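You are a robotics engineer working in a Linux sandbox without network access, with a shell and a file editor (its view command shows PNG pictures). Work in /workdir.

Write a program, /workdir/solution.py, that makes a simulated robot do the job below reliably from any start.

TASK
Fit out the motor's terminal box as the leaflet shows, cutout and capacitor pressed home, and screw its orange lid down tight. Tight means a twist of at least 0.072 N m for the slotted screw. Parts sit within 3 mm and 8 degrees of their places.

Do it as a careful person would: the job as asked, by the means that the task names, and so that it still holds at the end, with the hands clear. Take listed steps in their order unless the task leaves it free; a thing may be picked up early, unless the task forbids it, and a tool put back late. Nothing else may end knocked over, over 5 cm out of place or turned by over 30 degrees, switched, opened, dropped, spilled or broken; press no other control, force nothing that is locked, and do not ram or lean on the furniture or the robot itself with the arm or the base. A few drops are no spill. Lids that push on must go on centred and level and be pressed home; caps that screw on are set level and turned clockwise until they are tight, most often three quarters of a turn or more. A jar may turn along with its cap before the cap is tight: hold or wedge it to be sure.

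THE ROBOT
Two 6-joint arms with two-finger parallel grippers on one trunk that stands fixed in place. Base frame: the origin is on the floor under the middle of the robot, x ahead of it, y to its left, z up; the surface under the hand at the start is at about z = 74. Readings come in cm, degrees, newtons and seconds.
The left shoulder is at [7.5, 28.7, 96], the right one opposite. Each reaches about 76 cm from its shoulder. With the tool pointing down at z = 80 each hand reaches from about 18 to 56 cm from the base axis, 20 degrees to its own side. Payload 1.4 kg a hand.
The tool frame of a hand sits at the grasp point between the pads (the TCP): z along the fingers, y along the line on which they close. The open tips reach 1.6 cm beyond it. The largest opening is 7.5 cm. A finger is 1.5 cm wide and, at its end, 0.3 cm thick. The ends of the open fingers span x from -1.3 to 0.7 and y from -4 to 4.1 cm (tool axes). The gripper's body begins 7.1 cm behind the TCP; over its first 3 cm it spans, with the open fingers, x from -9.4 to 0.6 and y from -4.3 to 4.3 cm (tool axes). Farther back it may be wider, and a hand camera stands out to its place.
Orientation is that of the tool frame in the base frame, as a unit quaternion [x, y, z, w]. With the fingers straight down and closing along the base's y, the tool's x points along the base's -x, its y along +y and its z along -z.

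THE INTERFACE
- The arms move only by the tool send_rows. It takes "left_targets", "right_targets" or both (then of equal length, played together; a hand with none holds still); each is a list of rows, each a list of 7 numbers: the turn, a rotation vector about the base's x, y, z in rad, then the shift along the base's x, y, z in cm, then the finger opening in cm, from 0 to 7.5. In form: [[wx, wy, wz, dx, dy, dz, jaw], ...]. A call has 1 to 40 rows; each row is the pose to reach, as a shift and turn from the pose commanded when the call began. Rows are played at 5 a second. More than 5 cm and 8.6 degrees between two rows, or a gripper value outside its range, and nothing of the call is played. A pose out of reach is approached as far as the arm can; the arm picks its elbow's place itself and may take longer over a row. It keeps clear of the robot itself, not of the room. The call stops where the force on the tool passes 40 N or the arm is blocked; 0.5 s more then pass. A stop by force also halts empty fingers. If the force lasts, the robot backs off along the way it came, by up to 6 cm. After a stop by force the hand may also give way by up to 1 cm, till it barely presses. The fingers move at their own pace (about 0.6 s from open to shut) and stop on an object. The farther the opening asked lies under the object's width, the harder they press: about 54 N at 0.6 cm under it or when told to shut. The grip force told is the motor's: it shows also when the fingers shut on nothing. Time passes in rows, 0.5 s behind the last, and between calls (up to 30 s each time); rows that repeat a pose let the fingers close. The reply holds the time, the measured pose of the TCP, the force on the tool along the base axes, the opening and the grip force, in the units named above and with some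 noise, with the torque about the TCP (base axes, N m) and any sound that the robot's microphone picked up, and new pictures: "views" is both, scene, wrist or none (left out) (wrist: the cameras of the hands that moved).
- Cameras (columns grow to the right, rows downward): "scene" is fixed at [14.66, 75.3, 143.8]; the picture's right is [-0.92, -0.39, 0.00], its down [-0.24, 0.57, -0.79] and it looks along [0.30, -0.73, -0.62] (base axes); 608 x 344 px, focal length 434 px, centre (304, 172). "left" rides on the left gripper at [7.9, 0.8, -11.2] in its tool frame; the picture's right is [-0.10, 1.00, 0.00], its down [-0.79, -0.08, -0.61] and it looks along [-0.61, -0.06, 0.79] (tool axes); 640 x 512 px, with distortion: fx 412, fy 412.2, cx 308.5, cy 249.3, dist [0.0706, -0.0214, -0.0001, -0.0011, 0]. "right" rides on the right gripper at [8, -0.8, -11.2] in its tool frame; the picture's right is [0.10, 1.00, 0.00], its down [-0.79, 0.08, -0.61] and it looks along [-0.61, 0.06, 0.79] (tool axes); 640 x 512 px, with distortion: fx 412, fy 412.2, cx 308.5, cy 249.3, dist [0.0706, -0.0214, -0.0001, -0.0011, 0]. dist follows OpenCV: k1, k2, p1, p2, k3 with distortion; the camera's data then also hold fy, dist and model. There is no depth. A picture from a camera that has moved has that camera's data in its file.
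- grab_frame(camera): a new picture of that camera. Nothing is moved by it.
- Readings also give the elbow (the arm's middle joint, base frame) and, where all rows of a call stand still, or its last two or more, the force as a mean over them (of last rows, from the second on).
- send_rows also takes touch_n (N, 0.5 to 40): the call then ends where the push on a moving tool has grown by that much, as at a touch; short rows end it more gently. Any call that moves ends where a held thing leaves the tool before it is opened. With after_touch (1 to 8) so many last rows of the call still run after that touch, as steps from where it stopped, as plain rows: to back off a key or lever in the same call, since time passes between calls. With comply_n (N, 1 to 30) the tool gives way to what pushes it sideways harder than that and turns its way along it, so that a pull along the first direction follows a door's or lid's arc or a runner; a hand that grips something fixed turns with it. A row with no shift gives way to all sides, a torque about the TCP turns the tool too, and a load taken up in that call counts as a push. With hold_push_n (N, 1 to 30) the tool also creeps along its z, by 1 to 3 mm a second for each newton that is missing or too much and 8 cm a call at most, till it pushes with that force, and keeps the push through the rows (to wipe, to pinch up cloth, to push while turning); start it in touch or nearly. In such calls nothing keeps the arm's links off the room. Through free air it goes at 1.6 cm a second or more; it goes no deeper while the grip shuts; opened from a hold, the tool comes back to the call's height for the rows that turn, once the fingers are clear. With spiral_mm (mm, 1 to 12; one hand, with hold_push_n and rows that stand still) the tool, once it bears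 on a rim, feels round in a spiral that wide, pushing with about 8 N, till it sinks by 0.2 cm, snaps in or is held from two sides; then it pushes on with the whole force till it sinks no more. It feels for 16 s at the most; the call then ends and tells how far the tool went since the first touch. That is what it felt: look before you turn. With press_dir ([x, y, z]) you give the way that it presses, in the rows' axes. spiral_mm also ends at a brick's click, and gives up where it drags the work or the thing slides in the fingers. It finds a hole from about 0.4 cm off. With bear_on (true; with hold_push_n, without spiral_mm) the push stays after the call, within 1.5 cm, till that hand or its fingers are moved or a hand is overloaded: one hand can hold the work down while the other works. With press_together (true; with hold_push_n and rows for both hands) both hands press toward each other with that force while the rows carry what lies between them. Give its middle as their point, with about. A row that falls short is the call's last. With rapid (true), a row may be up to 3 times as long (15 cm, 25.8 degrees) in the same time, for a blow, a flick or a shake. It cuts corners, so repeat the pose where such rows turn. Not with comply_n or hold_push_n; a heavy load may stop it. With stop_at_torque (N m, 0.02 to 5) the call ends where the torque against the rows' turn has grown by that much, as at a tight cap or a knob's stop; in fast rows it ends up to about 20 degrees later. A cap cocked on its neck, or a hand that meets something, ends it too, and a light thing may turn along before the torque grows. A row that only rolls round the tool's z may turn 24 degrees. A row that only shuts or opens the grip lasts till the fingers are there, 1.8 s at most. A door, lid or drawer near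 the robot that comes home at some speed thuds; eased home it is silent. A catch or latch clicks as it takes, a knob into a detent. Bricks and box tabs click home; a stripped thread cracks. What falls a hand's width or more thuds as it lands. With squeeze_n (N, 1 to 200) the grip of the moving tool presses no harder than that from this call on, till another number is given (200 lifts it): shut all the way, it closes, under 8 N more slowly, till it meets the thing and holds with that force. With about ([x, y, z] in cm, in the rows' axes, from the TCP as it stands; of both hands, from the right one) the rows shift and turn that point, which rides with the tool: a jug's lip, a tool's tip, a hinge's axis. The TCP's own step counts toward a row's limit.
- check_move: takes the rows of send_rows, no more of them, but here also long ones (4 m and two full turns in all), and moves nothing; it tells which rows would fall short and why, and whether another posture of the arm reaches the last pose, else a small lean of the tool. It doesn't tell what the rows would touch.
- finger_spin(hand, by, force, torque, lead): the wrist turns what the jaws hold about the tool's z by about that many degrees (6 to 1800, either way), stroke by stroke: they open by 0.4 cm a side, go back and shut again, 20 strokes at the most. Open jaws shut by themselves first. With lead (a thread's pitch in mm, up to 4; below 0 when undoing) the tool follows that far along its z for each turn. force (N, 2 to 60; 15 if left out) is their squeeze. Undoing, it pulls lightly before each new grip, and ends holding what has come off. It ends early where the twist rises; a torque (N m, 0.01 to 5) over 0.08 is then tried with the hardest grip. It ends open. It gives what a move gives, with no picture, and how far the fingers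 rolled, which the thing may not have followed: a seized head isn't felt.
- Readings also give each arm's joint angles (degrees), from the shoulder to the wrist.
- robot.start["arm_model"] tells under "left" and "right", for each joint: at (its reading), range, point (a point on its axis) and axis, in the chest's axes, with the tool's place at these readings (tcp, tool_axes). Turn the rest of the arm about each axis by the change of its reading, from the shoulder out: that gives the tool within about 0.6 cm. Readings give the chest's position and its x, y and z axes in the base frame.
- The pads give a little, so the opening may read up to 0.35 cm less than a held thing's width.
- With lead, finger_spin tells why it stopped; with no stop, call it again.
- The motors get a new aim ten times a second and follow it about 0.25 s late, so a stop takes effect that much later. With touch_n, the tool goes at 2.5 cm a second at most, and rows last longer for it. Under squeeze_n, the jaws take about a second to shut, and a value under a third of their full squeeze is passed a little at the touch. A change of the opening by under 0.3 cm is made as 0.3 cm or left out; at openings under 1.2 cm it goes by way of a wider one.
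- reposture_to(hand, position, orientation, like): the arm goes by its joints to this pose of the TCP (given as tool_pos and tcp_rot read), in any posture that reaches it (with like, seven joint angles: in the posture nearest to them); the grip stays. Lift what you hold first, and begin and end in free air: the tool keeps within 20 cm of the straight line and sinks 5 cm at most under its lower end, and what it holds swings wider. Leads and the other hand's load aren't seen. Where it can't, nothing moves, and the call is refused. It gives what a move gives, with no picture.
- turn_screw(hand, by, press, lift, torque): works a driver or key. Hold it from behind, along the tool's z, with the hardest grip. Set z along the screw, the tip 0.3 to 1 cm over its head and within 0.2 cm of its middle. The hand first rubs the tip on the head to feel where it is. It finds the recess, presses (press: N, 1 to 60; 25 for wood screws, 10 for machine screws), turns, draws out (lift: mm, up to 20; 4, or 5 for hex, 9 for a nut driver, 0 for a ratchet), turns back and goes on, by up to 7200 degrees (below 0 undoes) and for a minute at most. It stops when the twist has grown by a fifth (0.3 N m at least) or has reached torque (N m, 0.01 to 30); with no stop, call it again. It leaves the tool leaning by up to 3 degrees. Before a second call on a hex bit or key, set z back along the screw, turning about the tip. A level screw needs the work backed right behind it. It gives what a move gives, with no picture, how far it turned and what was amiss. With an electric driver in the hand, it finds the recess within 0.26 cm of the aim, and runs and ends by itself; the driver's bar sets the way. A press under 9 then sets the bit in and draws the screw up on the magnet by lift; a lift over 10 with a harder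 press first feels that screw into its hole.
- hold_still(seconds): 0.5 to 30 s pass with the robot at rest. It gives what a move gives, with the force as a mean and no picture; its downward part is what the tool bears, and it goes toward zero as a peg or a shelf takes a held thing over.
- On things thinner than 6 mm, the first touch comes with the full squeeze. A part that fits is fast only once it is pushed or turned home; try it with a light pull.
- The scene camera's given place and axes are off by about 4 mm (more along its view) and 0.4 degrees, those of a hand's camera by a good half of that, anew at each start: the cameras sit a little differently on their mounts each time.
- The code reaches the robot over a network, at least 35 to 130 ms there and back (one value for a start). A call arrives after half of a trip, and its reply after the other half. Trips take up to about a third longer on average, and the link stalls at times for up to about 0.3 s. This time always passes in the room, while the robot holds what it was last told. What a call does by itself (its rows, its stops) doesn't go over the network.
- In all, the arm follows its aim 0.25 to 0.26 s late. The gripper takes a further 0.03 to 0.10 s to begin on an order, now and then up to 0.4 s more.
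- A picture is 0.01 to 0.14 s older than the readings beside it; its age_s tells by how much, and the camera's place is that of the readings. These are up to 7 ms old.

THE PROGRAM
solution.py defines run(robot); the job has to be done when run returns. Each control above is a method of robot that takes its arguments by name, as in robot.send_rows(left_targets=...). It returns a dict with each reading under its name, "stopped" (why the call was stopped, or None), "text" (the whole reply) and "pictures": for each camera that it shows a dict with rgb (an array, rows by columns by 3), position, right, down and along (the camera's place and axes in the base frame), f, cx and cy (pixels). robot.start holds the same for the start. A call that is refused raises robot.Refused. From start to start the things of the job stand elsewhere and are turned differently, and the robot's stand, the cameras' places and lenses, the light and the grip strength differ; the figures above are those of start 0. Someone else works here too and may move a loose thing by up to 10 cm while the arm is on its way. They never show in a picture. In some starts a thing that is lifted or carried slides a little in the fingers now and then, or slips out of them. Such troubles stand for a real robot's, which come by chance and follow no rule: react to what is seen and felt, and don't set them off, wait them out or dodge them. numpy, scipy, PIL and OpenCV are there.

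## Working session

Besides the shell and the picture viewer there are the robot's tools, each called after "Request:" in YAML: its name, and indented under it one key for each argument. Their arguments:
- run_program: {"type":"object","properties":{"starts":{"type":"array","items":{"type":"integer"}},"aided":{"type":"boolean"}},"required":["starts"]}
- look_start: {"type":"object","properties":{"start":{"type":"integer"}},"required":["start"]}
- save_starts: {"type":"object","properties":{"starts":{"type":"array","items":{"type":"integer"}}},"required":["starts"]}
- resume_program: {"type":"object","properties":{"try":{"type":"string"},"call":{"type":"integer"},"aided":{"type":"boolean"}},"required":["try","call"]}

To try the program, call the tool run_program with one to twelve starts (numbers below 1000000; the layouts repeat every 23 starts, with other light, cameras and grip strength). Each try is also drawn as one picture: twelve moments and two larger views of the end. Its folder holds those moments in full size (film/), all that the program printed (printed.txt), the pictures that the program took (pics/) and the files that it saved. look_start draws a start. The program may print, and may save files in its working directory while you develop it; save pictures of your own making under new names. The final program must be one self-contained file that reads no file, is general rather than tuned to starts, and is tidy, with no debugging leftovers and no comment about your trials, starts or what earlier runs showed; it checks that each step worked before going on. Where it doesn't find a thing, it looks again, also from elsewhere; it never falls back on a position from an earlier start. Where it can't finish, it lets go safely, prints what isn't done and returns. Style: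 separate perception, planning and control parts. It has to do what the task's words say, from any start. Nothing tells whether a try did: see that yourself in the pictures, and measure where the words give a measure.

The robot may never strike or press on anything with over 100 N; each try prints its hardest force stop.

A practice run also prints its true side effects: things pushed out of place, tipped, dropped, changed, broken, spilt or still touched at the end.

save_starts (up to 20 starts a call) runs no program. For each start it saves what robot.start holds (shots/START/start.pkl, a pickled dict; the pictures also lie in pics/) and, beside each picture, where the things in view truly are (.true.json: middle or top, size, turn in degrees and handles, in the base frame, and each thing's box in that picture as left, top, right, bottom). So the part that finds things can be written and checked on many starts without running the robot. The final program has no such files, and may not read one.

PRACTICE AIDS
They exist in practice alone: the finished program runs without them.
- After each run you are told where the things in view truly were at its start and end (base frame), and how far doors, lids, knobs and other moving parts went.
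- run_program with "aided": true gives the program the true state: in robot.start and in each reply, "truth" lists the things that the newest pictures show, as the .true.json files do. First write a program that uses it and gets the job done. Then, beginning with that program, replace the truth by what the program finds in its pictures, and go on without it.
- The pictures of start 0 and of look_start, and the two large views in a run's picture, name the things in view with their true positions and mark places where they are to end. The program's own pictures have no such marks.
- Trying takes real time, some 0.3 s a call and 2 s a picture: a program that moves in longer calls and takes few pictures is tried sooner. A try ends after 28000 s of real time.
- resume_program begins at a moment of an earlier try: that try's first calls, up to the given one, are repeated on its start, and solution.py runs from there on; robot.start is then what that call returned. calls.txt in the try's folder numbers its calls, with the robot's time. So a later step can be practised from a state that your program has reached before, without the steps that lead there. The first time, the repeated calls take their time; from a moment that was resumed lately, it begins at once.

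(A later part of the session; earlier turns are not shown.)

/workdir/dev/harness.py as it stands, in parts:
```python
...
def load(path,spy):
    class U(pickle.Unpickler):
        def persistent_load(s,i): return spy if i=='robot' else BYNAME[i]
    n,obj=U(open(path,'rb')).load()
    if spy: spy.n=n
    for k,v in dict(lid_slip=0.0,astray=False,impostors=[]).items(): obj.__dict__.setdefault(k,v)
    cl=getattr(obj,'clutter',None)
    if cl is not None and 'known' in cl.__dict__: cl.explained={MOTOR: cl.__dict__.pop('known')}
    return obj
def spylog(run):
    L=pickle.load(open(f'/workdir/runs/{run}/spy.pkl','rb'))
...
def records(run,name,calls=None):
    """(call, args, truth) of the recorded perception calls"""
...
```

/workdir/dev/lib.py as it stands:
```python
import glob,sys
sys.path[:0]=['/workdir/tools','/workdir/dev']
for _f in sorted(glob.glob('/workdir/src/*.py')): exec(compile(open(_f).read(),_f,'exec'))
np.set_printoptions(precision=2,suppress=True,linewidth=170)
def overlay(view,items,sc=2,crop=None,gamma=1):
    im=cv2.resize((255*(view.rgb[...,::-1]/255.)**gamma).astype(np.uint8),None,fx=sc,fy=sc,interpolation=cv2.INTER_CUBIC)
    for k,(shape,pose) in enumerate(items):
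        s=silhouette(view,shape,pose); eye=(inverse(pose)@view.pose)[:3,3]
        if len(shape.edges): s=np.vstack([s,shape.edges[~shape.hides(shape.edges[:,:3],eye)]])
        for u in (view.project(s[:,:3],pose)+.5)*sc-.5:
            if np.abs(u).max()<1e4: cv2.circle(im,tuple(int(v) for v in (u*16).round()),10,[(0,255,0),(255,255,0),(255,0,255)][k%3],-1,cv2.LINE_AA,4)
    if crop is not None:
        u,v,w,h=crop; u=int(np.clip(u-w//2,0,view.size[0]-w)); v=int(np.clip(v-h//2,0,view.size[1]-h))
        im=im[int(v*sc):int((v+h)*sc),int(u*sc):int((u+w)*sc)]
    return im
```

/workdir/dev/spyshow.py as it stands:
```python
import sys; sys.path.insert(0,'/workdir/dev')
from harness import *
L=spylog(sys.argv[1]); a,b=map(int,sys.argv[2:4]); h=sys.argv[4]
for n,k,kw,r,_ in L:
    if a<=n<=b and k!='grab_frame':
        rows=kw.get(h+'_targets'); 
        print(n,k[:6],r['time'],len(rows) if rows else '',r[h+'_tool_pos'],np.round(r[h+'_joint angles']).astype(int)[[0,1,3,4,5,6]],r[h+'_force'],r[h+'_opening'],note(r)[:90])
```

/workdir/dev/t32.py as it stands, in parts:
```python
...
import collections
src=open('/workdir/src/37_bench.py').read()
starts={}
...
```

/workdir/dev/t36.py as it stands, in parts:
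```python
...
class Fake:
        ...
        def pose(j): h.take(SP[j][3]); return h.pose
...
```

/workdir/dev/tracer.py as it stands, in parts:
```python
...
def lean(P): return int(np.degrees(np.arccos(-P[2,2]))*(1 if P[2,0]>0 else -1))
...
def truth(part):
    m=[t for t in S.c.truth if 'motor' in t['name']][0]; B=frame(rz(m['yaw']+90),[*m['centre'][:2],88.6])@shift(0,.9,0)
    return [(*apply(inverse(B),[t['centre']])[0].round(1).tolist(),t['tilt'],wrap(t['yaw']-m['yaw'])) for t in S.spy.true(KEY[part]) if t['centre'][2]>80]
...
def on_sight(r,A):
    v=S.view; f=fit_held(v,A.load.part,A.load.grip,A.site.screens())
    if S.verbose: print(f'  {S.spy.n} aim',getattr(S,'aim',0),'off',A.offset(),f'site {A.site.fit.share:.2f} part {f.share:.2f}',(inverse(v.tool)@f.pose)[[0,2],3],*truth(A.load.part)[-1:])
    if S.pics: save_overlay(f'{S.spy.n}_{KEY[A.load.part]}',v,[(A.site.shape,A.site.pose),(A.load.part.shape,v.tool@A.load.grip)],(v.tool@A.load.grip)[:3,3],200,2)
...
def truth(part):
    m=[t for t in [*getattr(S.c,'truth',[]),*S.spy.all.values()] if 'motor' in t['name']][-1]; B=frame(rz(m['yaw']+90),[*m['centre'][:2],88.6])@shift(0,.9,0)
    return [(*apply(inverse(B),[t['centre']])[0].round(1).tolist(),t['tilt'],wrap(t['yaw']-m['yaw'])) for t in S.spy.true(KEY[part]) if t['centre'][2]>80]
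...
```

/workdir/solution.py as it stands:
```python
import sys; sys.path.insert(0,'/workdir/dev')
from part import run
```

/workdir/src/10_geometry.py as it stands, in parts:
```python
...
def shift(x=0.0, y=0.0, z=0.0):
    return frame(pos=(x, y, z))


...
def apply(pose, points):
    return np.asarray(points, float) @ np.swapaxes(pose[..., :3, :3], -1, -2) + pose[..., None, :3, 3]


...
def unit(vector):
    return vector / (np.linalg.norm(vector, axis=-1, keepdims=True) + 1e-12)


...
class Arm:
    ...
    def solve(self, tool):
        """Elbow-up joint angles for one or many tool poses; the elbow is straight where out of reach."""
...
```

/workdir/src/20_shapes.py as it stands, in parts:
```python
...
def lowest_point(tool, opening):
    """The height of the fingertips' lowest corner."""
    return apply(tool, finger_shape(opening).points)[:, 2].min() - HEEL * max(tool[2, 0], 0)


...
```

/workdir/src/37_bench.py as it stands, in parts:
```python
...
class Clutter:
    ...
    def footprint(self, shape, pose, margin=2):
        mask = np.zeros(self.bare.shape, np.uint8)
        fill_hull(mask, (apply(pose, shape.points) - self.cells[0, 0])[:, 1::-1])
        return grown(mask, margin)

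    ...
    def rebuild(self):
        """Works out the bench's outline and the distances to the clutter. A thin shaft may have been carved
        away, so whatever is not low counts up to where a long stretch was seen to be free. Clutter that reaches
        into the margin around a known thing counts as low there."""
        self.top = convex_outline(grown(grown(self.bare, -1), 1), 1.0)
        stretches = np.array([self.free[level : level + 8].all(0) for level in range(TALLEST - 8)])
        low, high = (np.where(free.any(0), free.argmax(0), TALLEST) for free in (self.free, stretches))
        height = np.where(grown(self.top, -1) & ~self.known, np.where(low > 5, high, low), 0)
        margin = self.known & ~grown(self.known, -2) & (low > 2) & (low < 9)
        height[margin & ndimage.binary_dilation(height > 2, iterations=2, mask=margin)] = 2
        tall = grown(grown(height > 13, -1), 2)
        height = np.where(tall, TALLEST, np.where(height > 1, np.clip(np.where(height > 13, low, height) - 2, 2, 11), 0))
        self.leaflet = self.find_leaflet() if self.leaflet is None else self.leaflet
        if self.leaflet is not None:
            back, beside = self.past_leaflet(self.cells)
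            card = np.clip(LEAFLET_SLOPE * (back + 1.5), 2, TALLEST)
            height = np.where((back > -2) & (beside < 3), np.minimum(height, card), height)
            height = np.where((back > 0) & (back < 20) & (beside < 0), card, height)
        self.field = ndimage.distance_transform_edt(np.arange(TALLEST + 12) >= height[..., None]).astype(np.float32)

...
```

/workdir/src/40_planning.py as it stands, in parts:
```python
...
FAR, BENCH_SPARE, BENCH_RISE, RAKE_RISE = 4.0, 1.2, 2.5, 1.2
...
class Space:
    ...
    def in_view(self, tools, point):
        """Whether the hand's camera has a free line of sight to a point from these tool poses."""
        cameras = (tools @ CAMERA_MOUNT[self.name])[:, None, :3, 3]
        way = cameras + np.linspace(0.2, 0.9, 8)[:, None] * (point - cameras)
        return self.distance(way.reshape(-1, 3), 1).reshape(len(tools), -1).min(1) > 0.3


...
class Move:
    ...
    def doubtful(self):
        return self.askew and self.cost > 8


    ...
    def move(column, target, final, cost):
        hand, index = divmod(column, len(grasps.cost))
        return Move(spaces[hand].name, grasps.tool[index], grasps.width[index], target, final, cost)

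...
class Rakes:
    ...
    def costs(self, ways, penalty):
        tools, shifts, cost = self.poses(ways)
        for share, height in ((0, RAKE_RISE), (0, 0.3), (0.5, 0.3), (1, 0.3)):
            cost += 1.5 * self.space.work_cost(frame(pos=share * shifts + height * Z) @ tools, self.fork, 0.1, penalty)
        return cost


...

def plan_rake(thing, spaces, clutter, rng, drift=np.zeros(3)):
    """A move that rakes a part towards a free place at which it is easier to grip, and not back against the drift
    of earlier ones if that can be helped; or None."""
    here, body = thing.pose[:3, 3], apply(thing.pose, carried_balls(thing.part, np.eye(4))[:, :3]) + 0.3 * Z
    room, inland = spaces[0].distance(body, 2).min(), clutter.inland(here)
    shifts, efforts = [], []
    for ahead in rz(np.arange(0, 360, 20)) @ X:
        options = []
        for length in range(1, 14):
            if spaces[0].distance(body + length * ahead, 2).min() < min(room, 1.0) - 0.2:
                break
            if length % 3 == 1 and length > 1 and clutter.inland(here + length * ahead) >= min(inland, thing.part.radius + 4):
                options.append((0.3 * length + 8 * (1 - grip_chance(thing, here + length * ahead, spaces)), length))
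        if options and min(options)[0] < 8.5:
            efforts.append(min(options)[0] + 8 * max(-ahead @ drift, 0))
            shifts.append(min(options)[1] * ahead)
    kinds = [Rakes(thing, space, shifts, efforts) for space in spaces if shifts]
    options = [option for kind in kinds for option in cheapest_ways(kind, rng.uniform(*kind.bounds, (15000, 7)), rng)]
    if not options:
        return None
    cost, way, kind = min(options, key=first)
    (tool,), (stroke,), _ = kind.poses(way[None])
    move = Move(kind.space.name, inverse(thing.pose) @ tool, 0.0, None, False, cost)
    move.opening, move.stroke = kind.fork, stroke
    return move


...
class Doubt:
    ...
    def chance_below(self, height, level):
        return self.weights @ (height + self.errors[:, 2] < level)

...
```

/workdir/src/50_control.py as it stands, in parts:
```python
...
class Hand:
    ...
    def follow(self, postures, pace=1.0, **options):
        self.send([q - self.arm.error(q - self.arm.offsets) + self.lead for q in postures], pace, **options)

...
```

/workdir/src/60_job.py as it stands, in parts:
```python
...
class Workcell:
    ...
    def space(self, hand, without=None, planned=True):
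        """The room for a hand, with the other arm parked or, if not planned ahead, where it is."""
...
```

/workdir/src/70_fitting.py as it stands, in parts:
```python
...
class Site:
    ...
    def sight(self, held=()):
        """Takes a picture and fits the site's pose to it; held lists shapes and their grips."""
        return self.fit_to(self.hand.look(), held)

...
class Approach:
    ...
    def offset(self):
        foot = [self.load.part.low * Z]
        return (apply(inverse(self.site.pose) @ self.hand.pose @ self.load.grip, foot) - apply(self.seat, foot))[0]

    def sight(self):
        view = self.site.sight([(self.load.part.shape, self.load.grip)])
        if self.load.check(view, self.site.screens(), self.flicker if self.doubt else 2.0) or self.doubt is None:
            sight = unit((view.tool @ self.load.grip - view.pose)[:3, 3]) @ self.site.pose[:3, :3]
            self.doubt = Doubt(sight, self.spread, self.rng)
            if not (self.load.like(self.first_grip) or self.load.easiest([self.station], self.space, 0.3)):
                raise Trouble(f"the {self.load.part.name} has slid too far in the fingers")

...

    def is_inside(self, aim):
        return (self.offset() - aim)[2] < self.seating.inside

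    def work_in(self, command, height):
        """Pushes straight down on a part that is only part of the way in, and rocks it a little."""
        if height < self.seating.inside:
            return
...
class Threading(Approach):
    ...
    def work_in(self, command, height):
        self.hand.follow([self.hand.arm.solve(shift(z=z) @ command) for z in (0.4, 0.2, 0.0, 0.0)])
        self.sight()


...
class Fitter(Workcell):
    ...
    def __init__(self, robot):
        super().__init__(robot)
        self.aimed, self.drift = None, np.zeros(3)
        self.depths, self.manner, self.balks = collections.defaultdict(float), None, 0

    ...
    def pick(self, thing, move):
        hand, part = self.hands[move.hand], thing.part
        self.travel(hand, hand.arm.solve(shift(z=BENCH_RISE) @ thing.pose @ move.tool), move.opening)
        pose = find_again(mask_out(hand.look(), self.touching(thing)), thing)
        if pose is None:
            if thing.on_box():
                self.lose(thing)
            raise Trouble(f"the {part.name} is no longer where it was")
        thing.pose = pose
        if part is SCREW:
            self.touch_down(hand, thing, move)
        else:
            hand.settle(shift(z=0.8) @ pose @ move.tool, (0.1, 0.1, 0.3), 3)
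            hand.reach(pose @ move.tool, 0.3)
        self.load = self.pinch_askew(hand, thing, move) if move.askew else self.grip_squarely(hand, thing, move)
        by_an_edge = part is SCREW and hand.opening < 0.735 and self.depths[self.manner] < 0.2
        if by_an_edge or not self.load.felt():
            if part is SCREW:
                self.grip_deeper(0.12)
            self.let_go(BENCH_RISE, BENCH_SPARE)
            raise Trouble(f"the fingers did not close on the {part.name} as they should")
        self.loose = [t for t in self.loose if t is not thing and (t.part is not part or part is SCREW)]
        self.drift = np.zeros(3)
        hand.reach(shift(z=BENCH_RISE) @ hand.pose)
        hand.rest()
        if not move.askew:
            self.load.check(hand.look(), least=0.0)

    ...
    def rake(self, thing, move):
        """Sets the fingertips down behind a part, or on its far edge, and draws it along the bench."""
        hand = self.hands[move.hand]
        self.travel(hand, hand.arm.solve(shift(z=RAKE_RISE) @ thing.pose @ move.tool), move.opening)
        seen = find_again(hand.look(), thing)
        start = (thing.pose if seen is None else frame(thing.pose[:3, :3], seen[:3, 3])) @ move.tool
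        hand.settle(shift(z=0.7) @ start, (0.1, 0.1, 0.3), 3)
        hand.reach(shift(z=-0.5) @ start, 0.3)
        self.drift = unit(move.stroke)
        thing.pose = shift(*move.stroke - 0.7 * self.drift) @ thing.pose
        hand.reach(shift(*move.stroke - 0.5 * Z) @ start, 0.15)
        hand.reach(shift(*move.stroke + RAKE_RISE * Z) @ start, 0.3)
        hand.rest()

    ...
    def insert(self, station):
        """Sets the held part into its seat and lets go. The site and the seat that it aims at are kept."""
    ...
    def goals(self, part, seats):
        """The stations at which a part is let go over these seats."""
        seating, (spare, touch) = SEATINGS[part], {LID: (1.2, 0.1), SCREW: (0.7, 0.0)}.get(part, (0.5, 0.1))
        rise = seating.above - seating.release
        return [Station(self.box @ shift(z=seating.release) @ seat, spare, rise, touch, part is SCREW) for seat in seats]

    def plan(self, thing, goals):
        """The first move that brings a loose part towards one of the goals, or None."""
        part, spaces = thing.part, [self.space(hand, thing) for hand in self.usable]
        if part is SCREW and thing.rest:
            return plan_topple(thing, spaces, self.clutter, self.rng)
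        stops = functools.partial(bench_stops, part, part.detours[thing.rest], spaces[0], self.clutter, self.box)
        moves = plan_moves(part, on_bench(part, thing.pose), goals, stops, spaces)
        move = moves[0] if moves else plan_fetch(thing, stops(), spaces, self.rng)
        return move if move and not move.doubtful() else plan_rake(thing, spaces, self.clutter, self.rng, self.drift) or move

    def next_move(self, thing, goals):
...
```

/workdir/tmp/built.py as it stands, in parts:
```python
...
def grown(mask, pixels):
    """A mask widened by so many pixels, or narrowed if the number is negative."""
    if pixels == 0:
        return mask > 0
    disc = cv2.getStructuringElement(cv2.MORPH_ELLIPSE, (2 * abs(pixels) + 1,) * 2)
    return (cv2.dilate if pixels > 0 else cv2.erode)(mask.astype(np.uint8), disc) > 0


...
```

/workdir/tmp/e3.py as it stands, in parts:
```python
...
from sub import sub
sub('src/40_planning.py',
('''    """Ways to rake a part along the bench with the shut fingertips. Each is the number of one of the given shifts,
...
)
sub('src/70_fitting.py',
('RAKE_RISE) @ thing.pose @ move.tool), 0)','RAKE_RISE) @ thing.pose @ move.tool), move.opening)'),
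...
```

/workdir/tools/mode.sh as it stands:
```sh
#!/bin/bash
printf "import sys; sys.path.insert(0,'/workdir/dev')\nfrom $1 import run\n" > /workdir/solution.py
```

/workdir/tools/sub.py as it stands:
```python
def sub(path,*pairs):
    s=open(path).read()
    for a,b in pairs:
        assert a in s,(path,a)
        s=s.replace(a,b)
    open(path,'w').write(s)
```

```bash
cd /workdir; cut -c1-220 runs/084_start149/log.txt | grep -v " aim " | head -90; grep " aim " runs/084_start149/log.txt | cut -c1-140 | head -30
```

```text
[335 t=599] ===== set screw 2
[339 t=607] PLAN none screw [ 17.34 -36.5 ]
[341 t=633] PLAN none screw [ 17.34 -36.5 ]
[345 t=672] PLAN RAKE screw [ 17.34 -36.5 ] right cost 14.6 slack 0.7 lean -34 stroke [0.97 5.5  0.  ] tip [ 16.5  -39.05  74.5 ] true ([17.1, -36.5, 74.3], 80, 92.0)
 again [-0.02 -0.16 -0.23 -0.15]
[363 t=736] LOST screw [ 18.19 -31.69] ([17.1, -35.0, 74.3], 80, -4.0)
[366 t=744] PLAN none screw [ 53.91 -32.86]
[368 t=776] PLAN none screw [ 53.91 -32.86]
[370 t=809] PLAN none screw [ 53.91 -32.86]
[374 t=853] PLAN screw [ 53.91 -32.86] rest 0 score 0.75 right stop [41.78 -6.76] lean 30 cost 6.0 ASKEW tilt 2 yaw -27 o 3.4 true ([53.6, -32.8, 74.3], 80, 127.0)
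 again [-0.51  0.1  -0.2   0.21]
  tips [-0.14  0.34  1.58]
picked screw right w1.8 lean 30/30 cost 6.0 [0.14 0.46 1.42] [-0.05  0.55  1.25] 1.72
  grip change [0. 0. 0.] [0. 0. 0.] goal
[394 t=925] put down [41.89 -6.95]
[398 t=929] PLAN screw [41.95 -7.03] rest 0 score 1.00 right final lean -39 cost 9.3  true ([42.5, -6.7, 74.3], 80, 1.0)
 again [-0.37 -0.33  0.14 -0.06]
  tips [0.08 0.08 1.34]
  tips [-0.02  0.04  1.43]
picked screw right w0.88 lean -39/40 cost 9.3 [ 0.04 -0.    1.38] [ 0.06 -0.02  1.4 ] 0.75
  grip change [ 0. -0.  0.] [ 0.01 -0.02  0.02] goal
[425 t=980] TROUBLE the fingertips meet the lid before the screw is in
Trying again: the fingertips meet the lid before the screw is in.
[436 t=1001] put down [ 37.49 -47.21]
[441 t=1011] PLAN screw [ 37.57 -47.66] rest 0 score 1.00 right final lean -39 cost 9.3  true ([38.0, -47.2, 74.3], 80, -86.0)
 again [ 0.58 -0.15 -0.32  0.03]
  tips [0.2  0.11 1.24]
  tips [-0.09  0.01  1.49]
[453 t=1040] TROUBLE the fingers did not close on the screw as they should
Trying again: the fingers did not close on the screw as they should.
[459 t=1050] PLAN screw [ 37.59 -47.96] rest 0 score 1.00 right final lean -39 cost 9.3  true ([38.1, -47.5, 74.3], 80, -83.0)
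 again [-0.   -0.24 -0.33  0.22]
  tips [0.06 0.03 1.36]
picked screw right w0.88 lean -39/40 cost 9.3 [ 0.04 -0.    1.38] [ 0.02 -0.01  1.31] 0.75
  grip change [-0. -0. -0.] [-0.02 -0.01 -0.07] goal
[495 t=1118] seated [-0.61  0.61 -0.24  0.03  0.05  0.11] [(-4.3, 5.5, 0.4, 0, -139.0), (-4.3, -5.5, 0.4, 0, -112.0)]
CHECKPOINT s7 call 495 t=1117.6
[495 t=1118] ===== set screw 3
[501 t=1133] PLAN screw [ 48.54 -41.48] rest 0 score 0.73 right stop [41.78 -6.76] lean 0 cost 13.8  true ([48.3, -41.5, 74.4], 79, -111.0)
 again [-0.26  0.07  0.07  0.17]
  tips [-0.03 -0.17  1.08]
  tips [-0.17  0.05  1.08]
picked screw right w0.88 lean 0/0 cost 13.8 [-0.26 -0.    1.28] [-0.25  0.04  1.08] 0.78
  grip change [-0.  0. -0.] [ 0.01  0.04 -0.2 ] goal
[521 t=1174] put down [42.18 -6.81]
[525 t=1179] PLAN screw [41.98 -6.69] rest 0 score 1.00 right final lean -39 cost 9.3  true ([42.8, -6.6, 74.3], 80, -22.0)
 again [ 0.22 -0.37  0.25  0.07]
  tips [-0.12  0.34  1.51]
  tips [ 0.11 -0.2   1.32]
  tips [ 0.05 -0.12  1.37]
picked screw right w0.88 lean -39/40 cost 9.3 [ 0.04 -0.    1.38] [ 0.05 -0.01  1.29] 0.75
  grip change [-0. -0.  0.] [ 0.01 -0.01 -0.09] goal
[560 t=1242] seated [ 0.34  0.66  0.07 -0.02 -0.01 -0.06] [(4.3, -5.5, 0.4, 0, 16.0), (-4.3, -5.5, 0.4, 0, -112.0)]
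CHECKPOINT s8 call 560 t=1241.8
[560 t=1242] ===== set screw 4
[564 t=1248] stock [('screw', [17.0, -35.0])]
[566 t=1252] PLAN none screw [ 17.02 -34.85]
[568 t=1276] PLAN none screw [ 17.02 -34.85]
[572 t=1310] PLAN screw [ 17.02 -34.85] rest 0 score 0.77 right stop [41.78 -6.76] lean 36 cost 6.6 ASKEW tilt 9 yaw -7 o 3.4 true ([17.1, -35.0, 74.3], 80, -4.0)
 again [-0.22  0.15 -0.08  0.03]
  tips [-0.65  0.4   1.65]
  [583 t=1348.5] right hand out of reach, approached as far as the arm can: row 3 (row 3: the arm would meet the robot's body; short by 0.8 cm and 0.0 degrees)
[584 t=1349] TROUBLE a pose was out of the right arm's reach
Trying again: a pose was out of the right arm's reach.
  [585 t=1350.1] right hand out of reach, approached as far as the arm can: row 1 (row 1: the arm would meet the robot's body; short by 0.6 cm and 0.0 degrees)
[586 t=1351] TROUBLE a pose was out of the right arm's reach
[590 t=1356] PLAN none screw [ 16.64 -35.31]
[592 t=1383] PLAN none screw [ 16.64 -35.31]
[596 t=1422] PLAN RAKE screw [ 16.64 -35.31] right cost 14.0 slack 0.7 lean 51 stroke [-1.75 -9.91  0.  ] tip [ 16.67 -32.58  74.55] true ([16.7, -35.5, 74.3], 80, -9.0)
 again None
  [608 t=1475.1] right hand out of reach, approached as far as the arm can: row 1 (row 1: the arm would meet the robot's body; short by 0.7 cm and 1.0 degrees)
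  [609 t=1475.8] stopped (right hand): the arm was blocked (hand on the robot's body); the commanded pose is now the measured one
[609 t=1476] TROUBLE a pose was out of the right arm's reach
Trying again: a pose was out of the right arm's reach.
[619 t=1494] LOST screw [ 15.01 -44.53] ([16.6, -39.1, 74.3], 80, -100.0)
  413 aim 0 off [-0.07  0.17  2.72] site 0.95 part 0.88 [0.01 1.37] (-4.3, -5.5, 0.4, 0, -112.0)
  415 aim 0 off [-0.11  0.02  2.17] site 0.93 part 0.91 [0.01 1.37] (-4.3, -5.5, 0.4, 0, -112.0)
  417 aim 0 off [-0.36  0.29  2.44] site 0.97 part 0.91 [0.02 1.37] (-4.3, -5.5, 0.4, 0, -112.0)
  419 aim 0 off [-0.31  0.44  1.83] site 0.99 part 0.91 [0.02 1.37] (-4.3, -5.5, 0.4, 0, -112.0)
  421 aim [-0.02  0.05  0.35] off [ 0.24 -0.01  2.55] site 0.91 part 0.94 [0.02 1.37] (-4.3, -5.5, 0.4, 0, -112.0)
  423 aim [-0.02  0.05  0.35] off [0.03 0.07 1.31] site 0.91 part 0.96 [0.02 1.37] (-4.3, -5.5, 0.4, 0, -112.0)
  425 aim [-0.02  0.05  0.35] off [0.1  0.13 1.18] site 0.90 part 0.96 [0.02 1.37] (-4.3, -5.5, 0.4, 0, -112.0)
  472 aim [-0.02  0.05  0.35] off [-0.11  0.21  2.85] site 0.89 part 0.85 [0.04 1.32] (-4.3, -5.5, 0.4, 0, -112.0)
  474 aim [-0.02  0.05  0.35] off [-0.13 -0.03  2.2 ] site 0.88 part 0.91 [0.04 1.32] (-4.3, -5.5, 0.4, 0, -112.0)
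  476 aim [-0.02  0.05  0.35] off [-0.26  0.33  2.29] site 0.97 part 0.91 [0.04 1.32] (-4.3, -5.5, 0.4, 0, -112.0)
  478 aim [-0.02  0.05  0.35] off [-0.5   0.51  1.86] site 0.95 part 0.82 [0.04 1.32] (-4.3, -5.5, 0.4, 0, -112.0)
  480 aim [-0.03  0.04  0.36] off [0.34 0.   2.55] site 0.92 part 0.91 [0.05 1.33] (-4.3, -5.5, 0.4, 0, -112.0)
  482 aim [-0.03  0.04  0.36] off [-0.05  0.05  1.71] site 0.92 part 0.91 [0.04 1.32] (-4.3, -5.5, 0.4, 0, -112.0)
  484 aim [-0.03  0.04  0.36] off [-0.03 -0.01  1.7 ] site 0.92 part 0.91 [0.04 1.32] (-4.3, -5.5, 0.4, 0, -112.0)
  486 aim [-0.03  0.04  0.35] off [-0.06  0.03  1.7 ] site 0.92 part 0.91 [0.04 1.32] (-4.3, -5.5, 0.4, 0, -112.0)
  488 aim [0.02 0.04 0.34] off [0.04 0.12 1.39] site 0.94 part 0.96 [0.05 1.32] (-4.3, -5.5, 0.4, 0, -112.0)
  490 aim [0.02 0.04 0.34] off [0.04 0.21 0.82] site 0.93 part 0.96 [0.12 1.37] (-4.3, -5.5, 0.4, 0, -112.0)
  543 aim [0.02 0.04 0.34] off [ 0.07 -0.08  3.16] site 1.00 part 0.76 [0.08 1.31] (-4.3, -5.5, 0.4, 0, -112.0)
  545 aim [0.02 0.04 0.34] off [ 0.1  -0.04  2.3 ] site 1.00 part 0.84 [0.04 1.28] (-4.3, -5.5, 0.4, 0, -112.0)
  547 aim [0.02 0.04 0.34] off [ 0.5  -0.57  2.09] site 1.00 part 0.85 [0.05 1.29] (-4.3, -5.5, 0.4, 0, -112.0)
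  549 aim [0.02 0.04 0.34] off [ 0.36 -0.19  1.89] site 1.00 part 0.85 [0.04 1.28] (-4.3, -5.5, 0.4, 0, -112.0)
  551 aim [-0.   -0.05  0.39] off [ 0.14 -0.19  2.37] site 0.99 part 0.85 [0.04 1.28] (-4.3, -5.5, 0.4, 0, -112.0)
  553 aim [-0.   -0.05  0.39] off [0.07 0.01 1.34] site 0.99 part 0.96 [0.05 1.29] (-4.3, -5.5, 0.4, 0, -112.0)
  555 aim [-0.   -0.05  0.39] off [ 0.01 -0.04  0.91] site 0.99 part 0.88 [0.07 1.3 ] (-4.3, -5.5, 0.4, 0, -112.0)
```

```bash
cd /workdir/dev && python - <<'EOF'
from harness import *
for n,a,t in records('084_start149','fit_held',[419,421,423,425,486,488,490,553,555]):
    v=a[0]; tip=apply(v.tool,[TIP_Z*Z])[0]
    s=min([x for x in t if 'slotted' in x['name']],key=lambda x:np.linalg.norm(np.array(x['centre'])-tip))
    print(n,s['centre'],s['tilt'],tip.round(2),round(lowest_point(v.tool,v.opening),2))
EOF
python spyshow.py 084_start149 418 428 right;python spyshow.py 084_start149 486 492 right
```

```text
419 [43.6, -21.2, 89.9] 2 [ 43.48 -21.44  90.65] 90.01
421 [43.6, -21.9, 90.7] 0 [ 43.54 -22.02  91.44] 90.82
423 [43.5, -21.7, 89.5] 1 [ 43.38 -21.81  90.22] 89.59
425 [43.6, -21.7, 89.3] 1 [ 43.47 -21.77  90.06] 89.43
486 [43.4, -21.8, 89.9] 4 [ 43.39 -21.89  90.63] 90.0
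488 [43.5, -21.8, 89.5] 4 [ 43.47 -21.87  90.29] 89.67
490 [43.6, -21.7, 89.0] 0 [ 43.55 -21.84  89.74] 89.12
553 [41.9, -35.5, 89.4] 5 [ 42.03 -35.61  90.24] 89.62
555 [41.9, -35.6, 89.0] 0 [ 42.01 -35.62  89.78] 89.15
418 send_r 970.0 14 [43.41, -19.94, 92.23] [ 36  41  81  75 131 -62] [-0.1, 0.8, 3.2] 0.75 
420 send_r 973.5 10 [43.48, -20.57, 93.06] [ 35  39  80  76 130 -63] [-0.5, -0.8, 0.0] 0.75 
422 send_r 977.5 14 [43.32, -20.36, 91.82] [ 35  40  82  74 130 -63] [-1.0, -0.4, 0.1] 0.75 
424 send_r 979.6 4 [43.39, -20.32, 91.68] [ 35  40  82  74 130 -63] [-0.7, -0.1, 0.7] 0.75 
426 send_r 981.8 3 [43.38, -20.34, 93.82] [ 35  39  79  78 130 -63] [0.4, -1.1, -0.4] 0.75 
427 send_r 982.8 2 [43.36, -20.34, 93.83] [ 35  39  79  78 130 -63] [1.1, 0.0, -0.3] 0.75 
428 send_r 985.7 3 [43.07, -19.18, 95.6] [ 37  39  75  83 130 -61] [1.7, 0.8, 0.3] 0.75 
487 send_r 1111.0 14 [43.4, -20.41, 91.89] [ 35  40  82  74 130 -63] [0.6, -1.0, -0.2] 0.75 
489 send_r 1113.0 4 [43.46, -20.38, 91.33] [ 35  40  83  72 130 -63] [0.7, 0.8, 1.5] 0.75 
491 send_r 1114.4 1 [43.48, -20.42, 91.35] [ 35  40  83  72 130 -63] [-1.8, -1.6, -1.1] 0.78 
492 send_r 1115.4 1 [43.5, -20.37, 91.37] [ 35  40  83  72 130 -63] [-1.1, -1.1, -0.3] 1.56 
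```

```bash
cd /workdir && cat > tmp/e5.py <<'EOF'
import sys; sys.path.insert(0,'tools')
from sub import sub
sub('src/70_fitting.py',
('''    def is_inside(self, aim):
        """Whether the screw is surely past the box's rim, or likely so with the fingertips down on the lid. It
        has to reach the thread, too: a screw that is let go above that may jump out."""
        levels = min(self.seating.ledges) - 0.08, SCREW_STANDS + 0.14 + self.leeway
        past, down = (self.doubt.chance_below(self.offset()[2], level) for level in levels)
''','''    def chances(self):
        """How likely it is that the screw is past the box's rim, and that it is down in the thread."""
        levels = min(self.seating.ledges) - 0.08, SCREW_STANDS + 0.14 + self.leeway
        return [self.doubt.chance_below(self.offset()[2], level) for level in levels]

    def is_inside(self, aim):
        """Whether the screw is surely past the box's rim, or likely so with the fingertips down on the lid. It
        has to reach the thread, too: a screw that is let go above that may jump out."""
        past, down = self.chances()
'''),
('''        self.hand.follow([self.hand.arm.solve(shift(z=z) @ command) for z in (0.4, 0.2, 0.0, 0.0)])
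        self.sight()
''','''        """Lowers the screw, and commands it farther down where the joints' friction holds the arm back."""
        for beyond in (0.0, 0.35, 0.7):
            self.hand.follow([self.hand.arm.solve(shift(z=z - beyond) @ command) for z in (0.35, 0.2, 0.0, 0.0)])
            self.sight()
            past, down = self.chances()
            if past < 0.3 or down > 0.8:
                break
'''),
('''        self.aimed, self.drift = None, np.zeros(3)
''','''        self.aimed, self.raked = None, []
'''),
('''        self.drift = np.zeros(3)
''',''),
('''        self.drift = unit(move.stroke)
        thing.pose = shift(*move.stroke - 0.7 * self.drift) @ thing.pose
''','''        self.raked.append((thing.pose[:3, 3], unit(move.stroke)))
        thing.pose = shift(*move.stroke - 0.7 * unit(move.stroke)) @ thing.pose
'''),
('''        return move if move and not move.doubtful() else plan_rake(thing, spaces, self.clutter, self.rng, self.drift) or move
''','''        drifts = [way for place, way in self.raked if np.linalg.norm(place - thing.pose[:3, 3]) < 6][-1:]
        return move if move and not move.doubtful() else plan_rake(thing, spaces, self.clutter, self.rng, drifts) or move
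'''))
sub('src/40_planning.py',
('rng, drift=np.zeros(3)):','rng, drifts=()):'),
('''and not back against the drift
    of earlier ones if that can be helped''','''and not back against the
    directions of earlier ones if that can be helped'''),
('8 * max(-ahead @ drift, 0))','sum(8 * max(-ahead @ drift, 0) for drift in drifts))'),
('''self.fork, 0.1, penalty)
        return cost
''','''self.fork, 0.1, penalty)
        return cost + 6 * ~self.space.in_view(shift(z=RAKE_RISE) @ tools, self.centre + Z / 2)
'''))
sub('src/37_bench.py',
('''        margin = self.known & ~grown(self.known, -2) & (low > 2) & (low < 9)
''','''        margin = self.known & ~grown(self.known, -2) & ~self.explained[MOTOR] & (low > 3) & (low < 9)
'''),
('''        into the margin around a known thing counts''','''        into the margin around a part counts'''))
sub('dev/tracer.py',
("*truth(A.load.part)[-1:])","*sorted(truth(A.load.part),key=lambda t:np.linalg.norm(np.array(t[:2])-A.seat[:2,3]))[:1])"))
EOF
python tmp/e5.py; cd dev; cat > t34.py <<'EOF'
from harness import *
from tracer import lean
def desc(mv,th):
    if mv is None: return 'none'
    T=th.pose@mv.tool
    return ('RAKE' if mv.stroke is not None else 'askew' if mv.askew else 'square')+f' {mv.cost:.1f} lean {lean(T)} y {T[:3,1].round(2)} {mv.stroke}'
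c=load('/workdir/runs/084_start149/s7.ck',None); c.raked=[]; K=c.clutter; K.rebuild()
th=[a[1] for n,a,t in records('077_start149','find_again',[370])][0]; c.loose=[t for t in c.loose if t.part is not SCREW]
for K.slack in (0,0.7): print(desc(c.plan(th,c.goals(SCREW,[c.holes[0]@t for t in SCREW.seats])),th))
c=load('/workdir/runs/077_start146/s3.ck',None); c.raked=[]; K=c.clutter
for n,a,t in records('077_start146','find_again',[384,398,414]):
    th=a[1]; K.explained[th]=K.footprint(th.part.shape,th.pose); K.rebuild(); c.loose=[t for t in c.loose if t.part is not GROMMET]
    for K.slack in (0,0.7,1.5): print(n,th.pose[:2,3],K.slack,desc(c.plan(th,c.goals(GROMMET,GROMMET.seats)),th),flush=True)
EOF
timeout 570 python t34.py
```

```text
Traceback (most recent call last):
  File "/workdir/dev/t34.py", line 7, in <module>
    c=load('/workdir/runs/084_start149/s7.ck',None); c.raked=[]; K=c.clutter; K.rebuild()
                                                                              ~~~~~~~~~^^
  File "/workdir/src/37_bench.py", line 132, in rebuild
    margin = self.known & ~grown(self.known, -2) & ~self.explained[MOTOR] & (low > 3) & (low < 9)
                                                    ~~~~~~~~~~~~~~^^^^^^^
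KeyError: <lib.Shape object at 0x7fe2e47cf610>
```

```bash
cd /workdir/dev && python - <<'EOF'
s=open('harness.py').read()
s=s.replace("    return obj\ndef spylog","    if cl is not None: cl.explained=dict(zip([MOTOR,*list(cl.explained)[1:]],cl.explained.values()))\n    return obj\ndef spylog")
open('harness.py','w').write(s)
EOF
timeout 570 python t34.py
```

```text
none
askew 10.5 lean 35 y [ 0.82 -0.57  0.07] None
384 [60.08  1.82] 0 askew 17.6 lean -60 y [-0.32  0.56  0.76] None
384 [60.08  1.82] 0.7 RAKE 30.1 lean -62 y [-0.56  0.5   0.66] [-0.69 -3.94  0.  ]
384 [60.08  1.82] 1.5 RAKE 22.1 lean -61 y [-0.57  0.52  0.64] [-0.7  -3.95  0.  ]
398 [60.33  0.98] 0 RAKE 14.0 lean -60 y [-0.54  0.57  0.62] [-4.26 -7.37  0.  ]
398 [60.33  0.98] 0.7 RAKE 12.6 lean -59 y [-0.56  0.58  0.59] [-4.18 -7.24  0.  ]
398 [60.33  0.98] 1.5 RAKE 12.0 lean -59 y [-0.56  0.59  0.59] [-4.27 -7.39  0.  ]
414 [60.72  1.01] 0 RAKE 13.5 lean -59 y [-0.56  0.59  0.59] [-4.52 -7.83  0.  ]
414 [60.72  1.01] 0.7 RAKE 12.2 lean -58 y [-0.57  0.59  0.56] [-4.56 -7.9   0.  ]
414 [60.72  1.01] 1.5 RAKE 11.0 lean -58 y [-0.57  0.6   0.57] [-4.54 -7.86  0.  ]
```

```bash
cd /workdir && tools/mode.sh short && python -c "
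import sys; sys.path.insert(0,'dev'); import lib; print(lib.Job.screw_down)"
```

```text
<function Job.screw_down at 0x7f08e55cb920>
```

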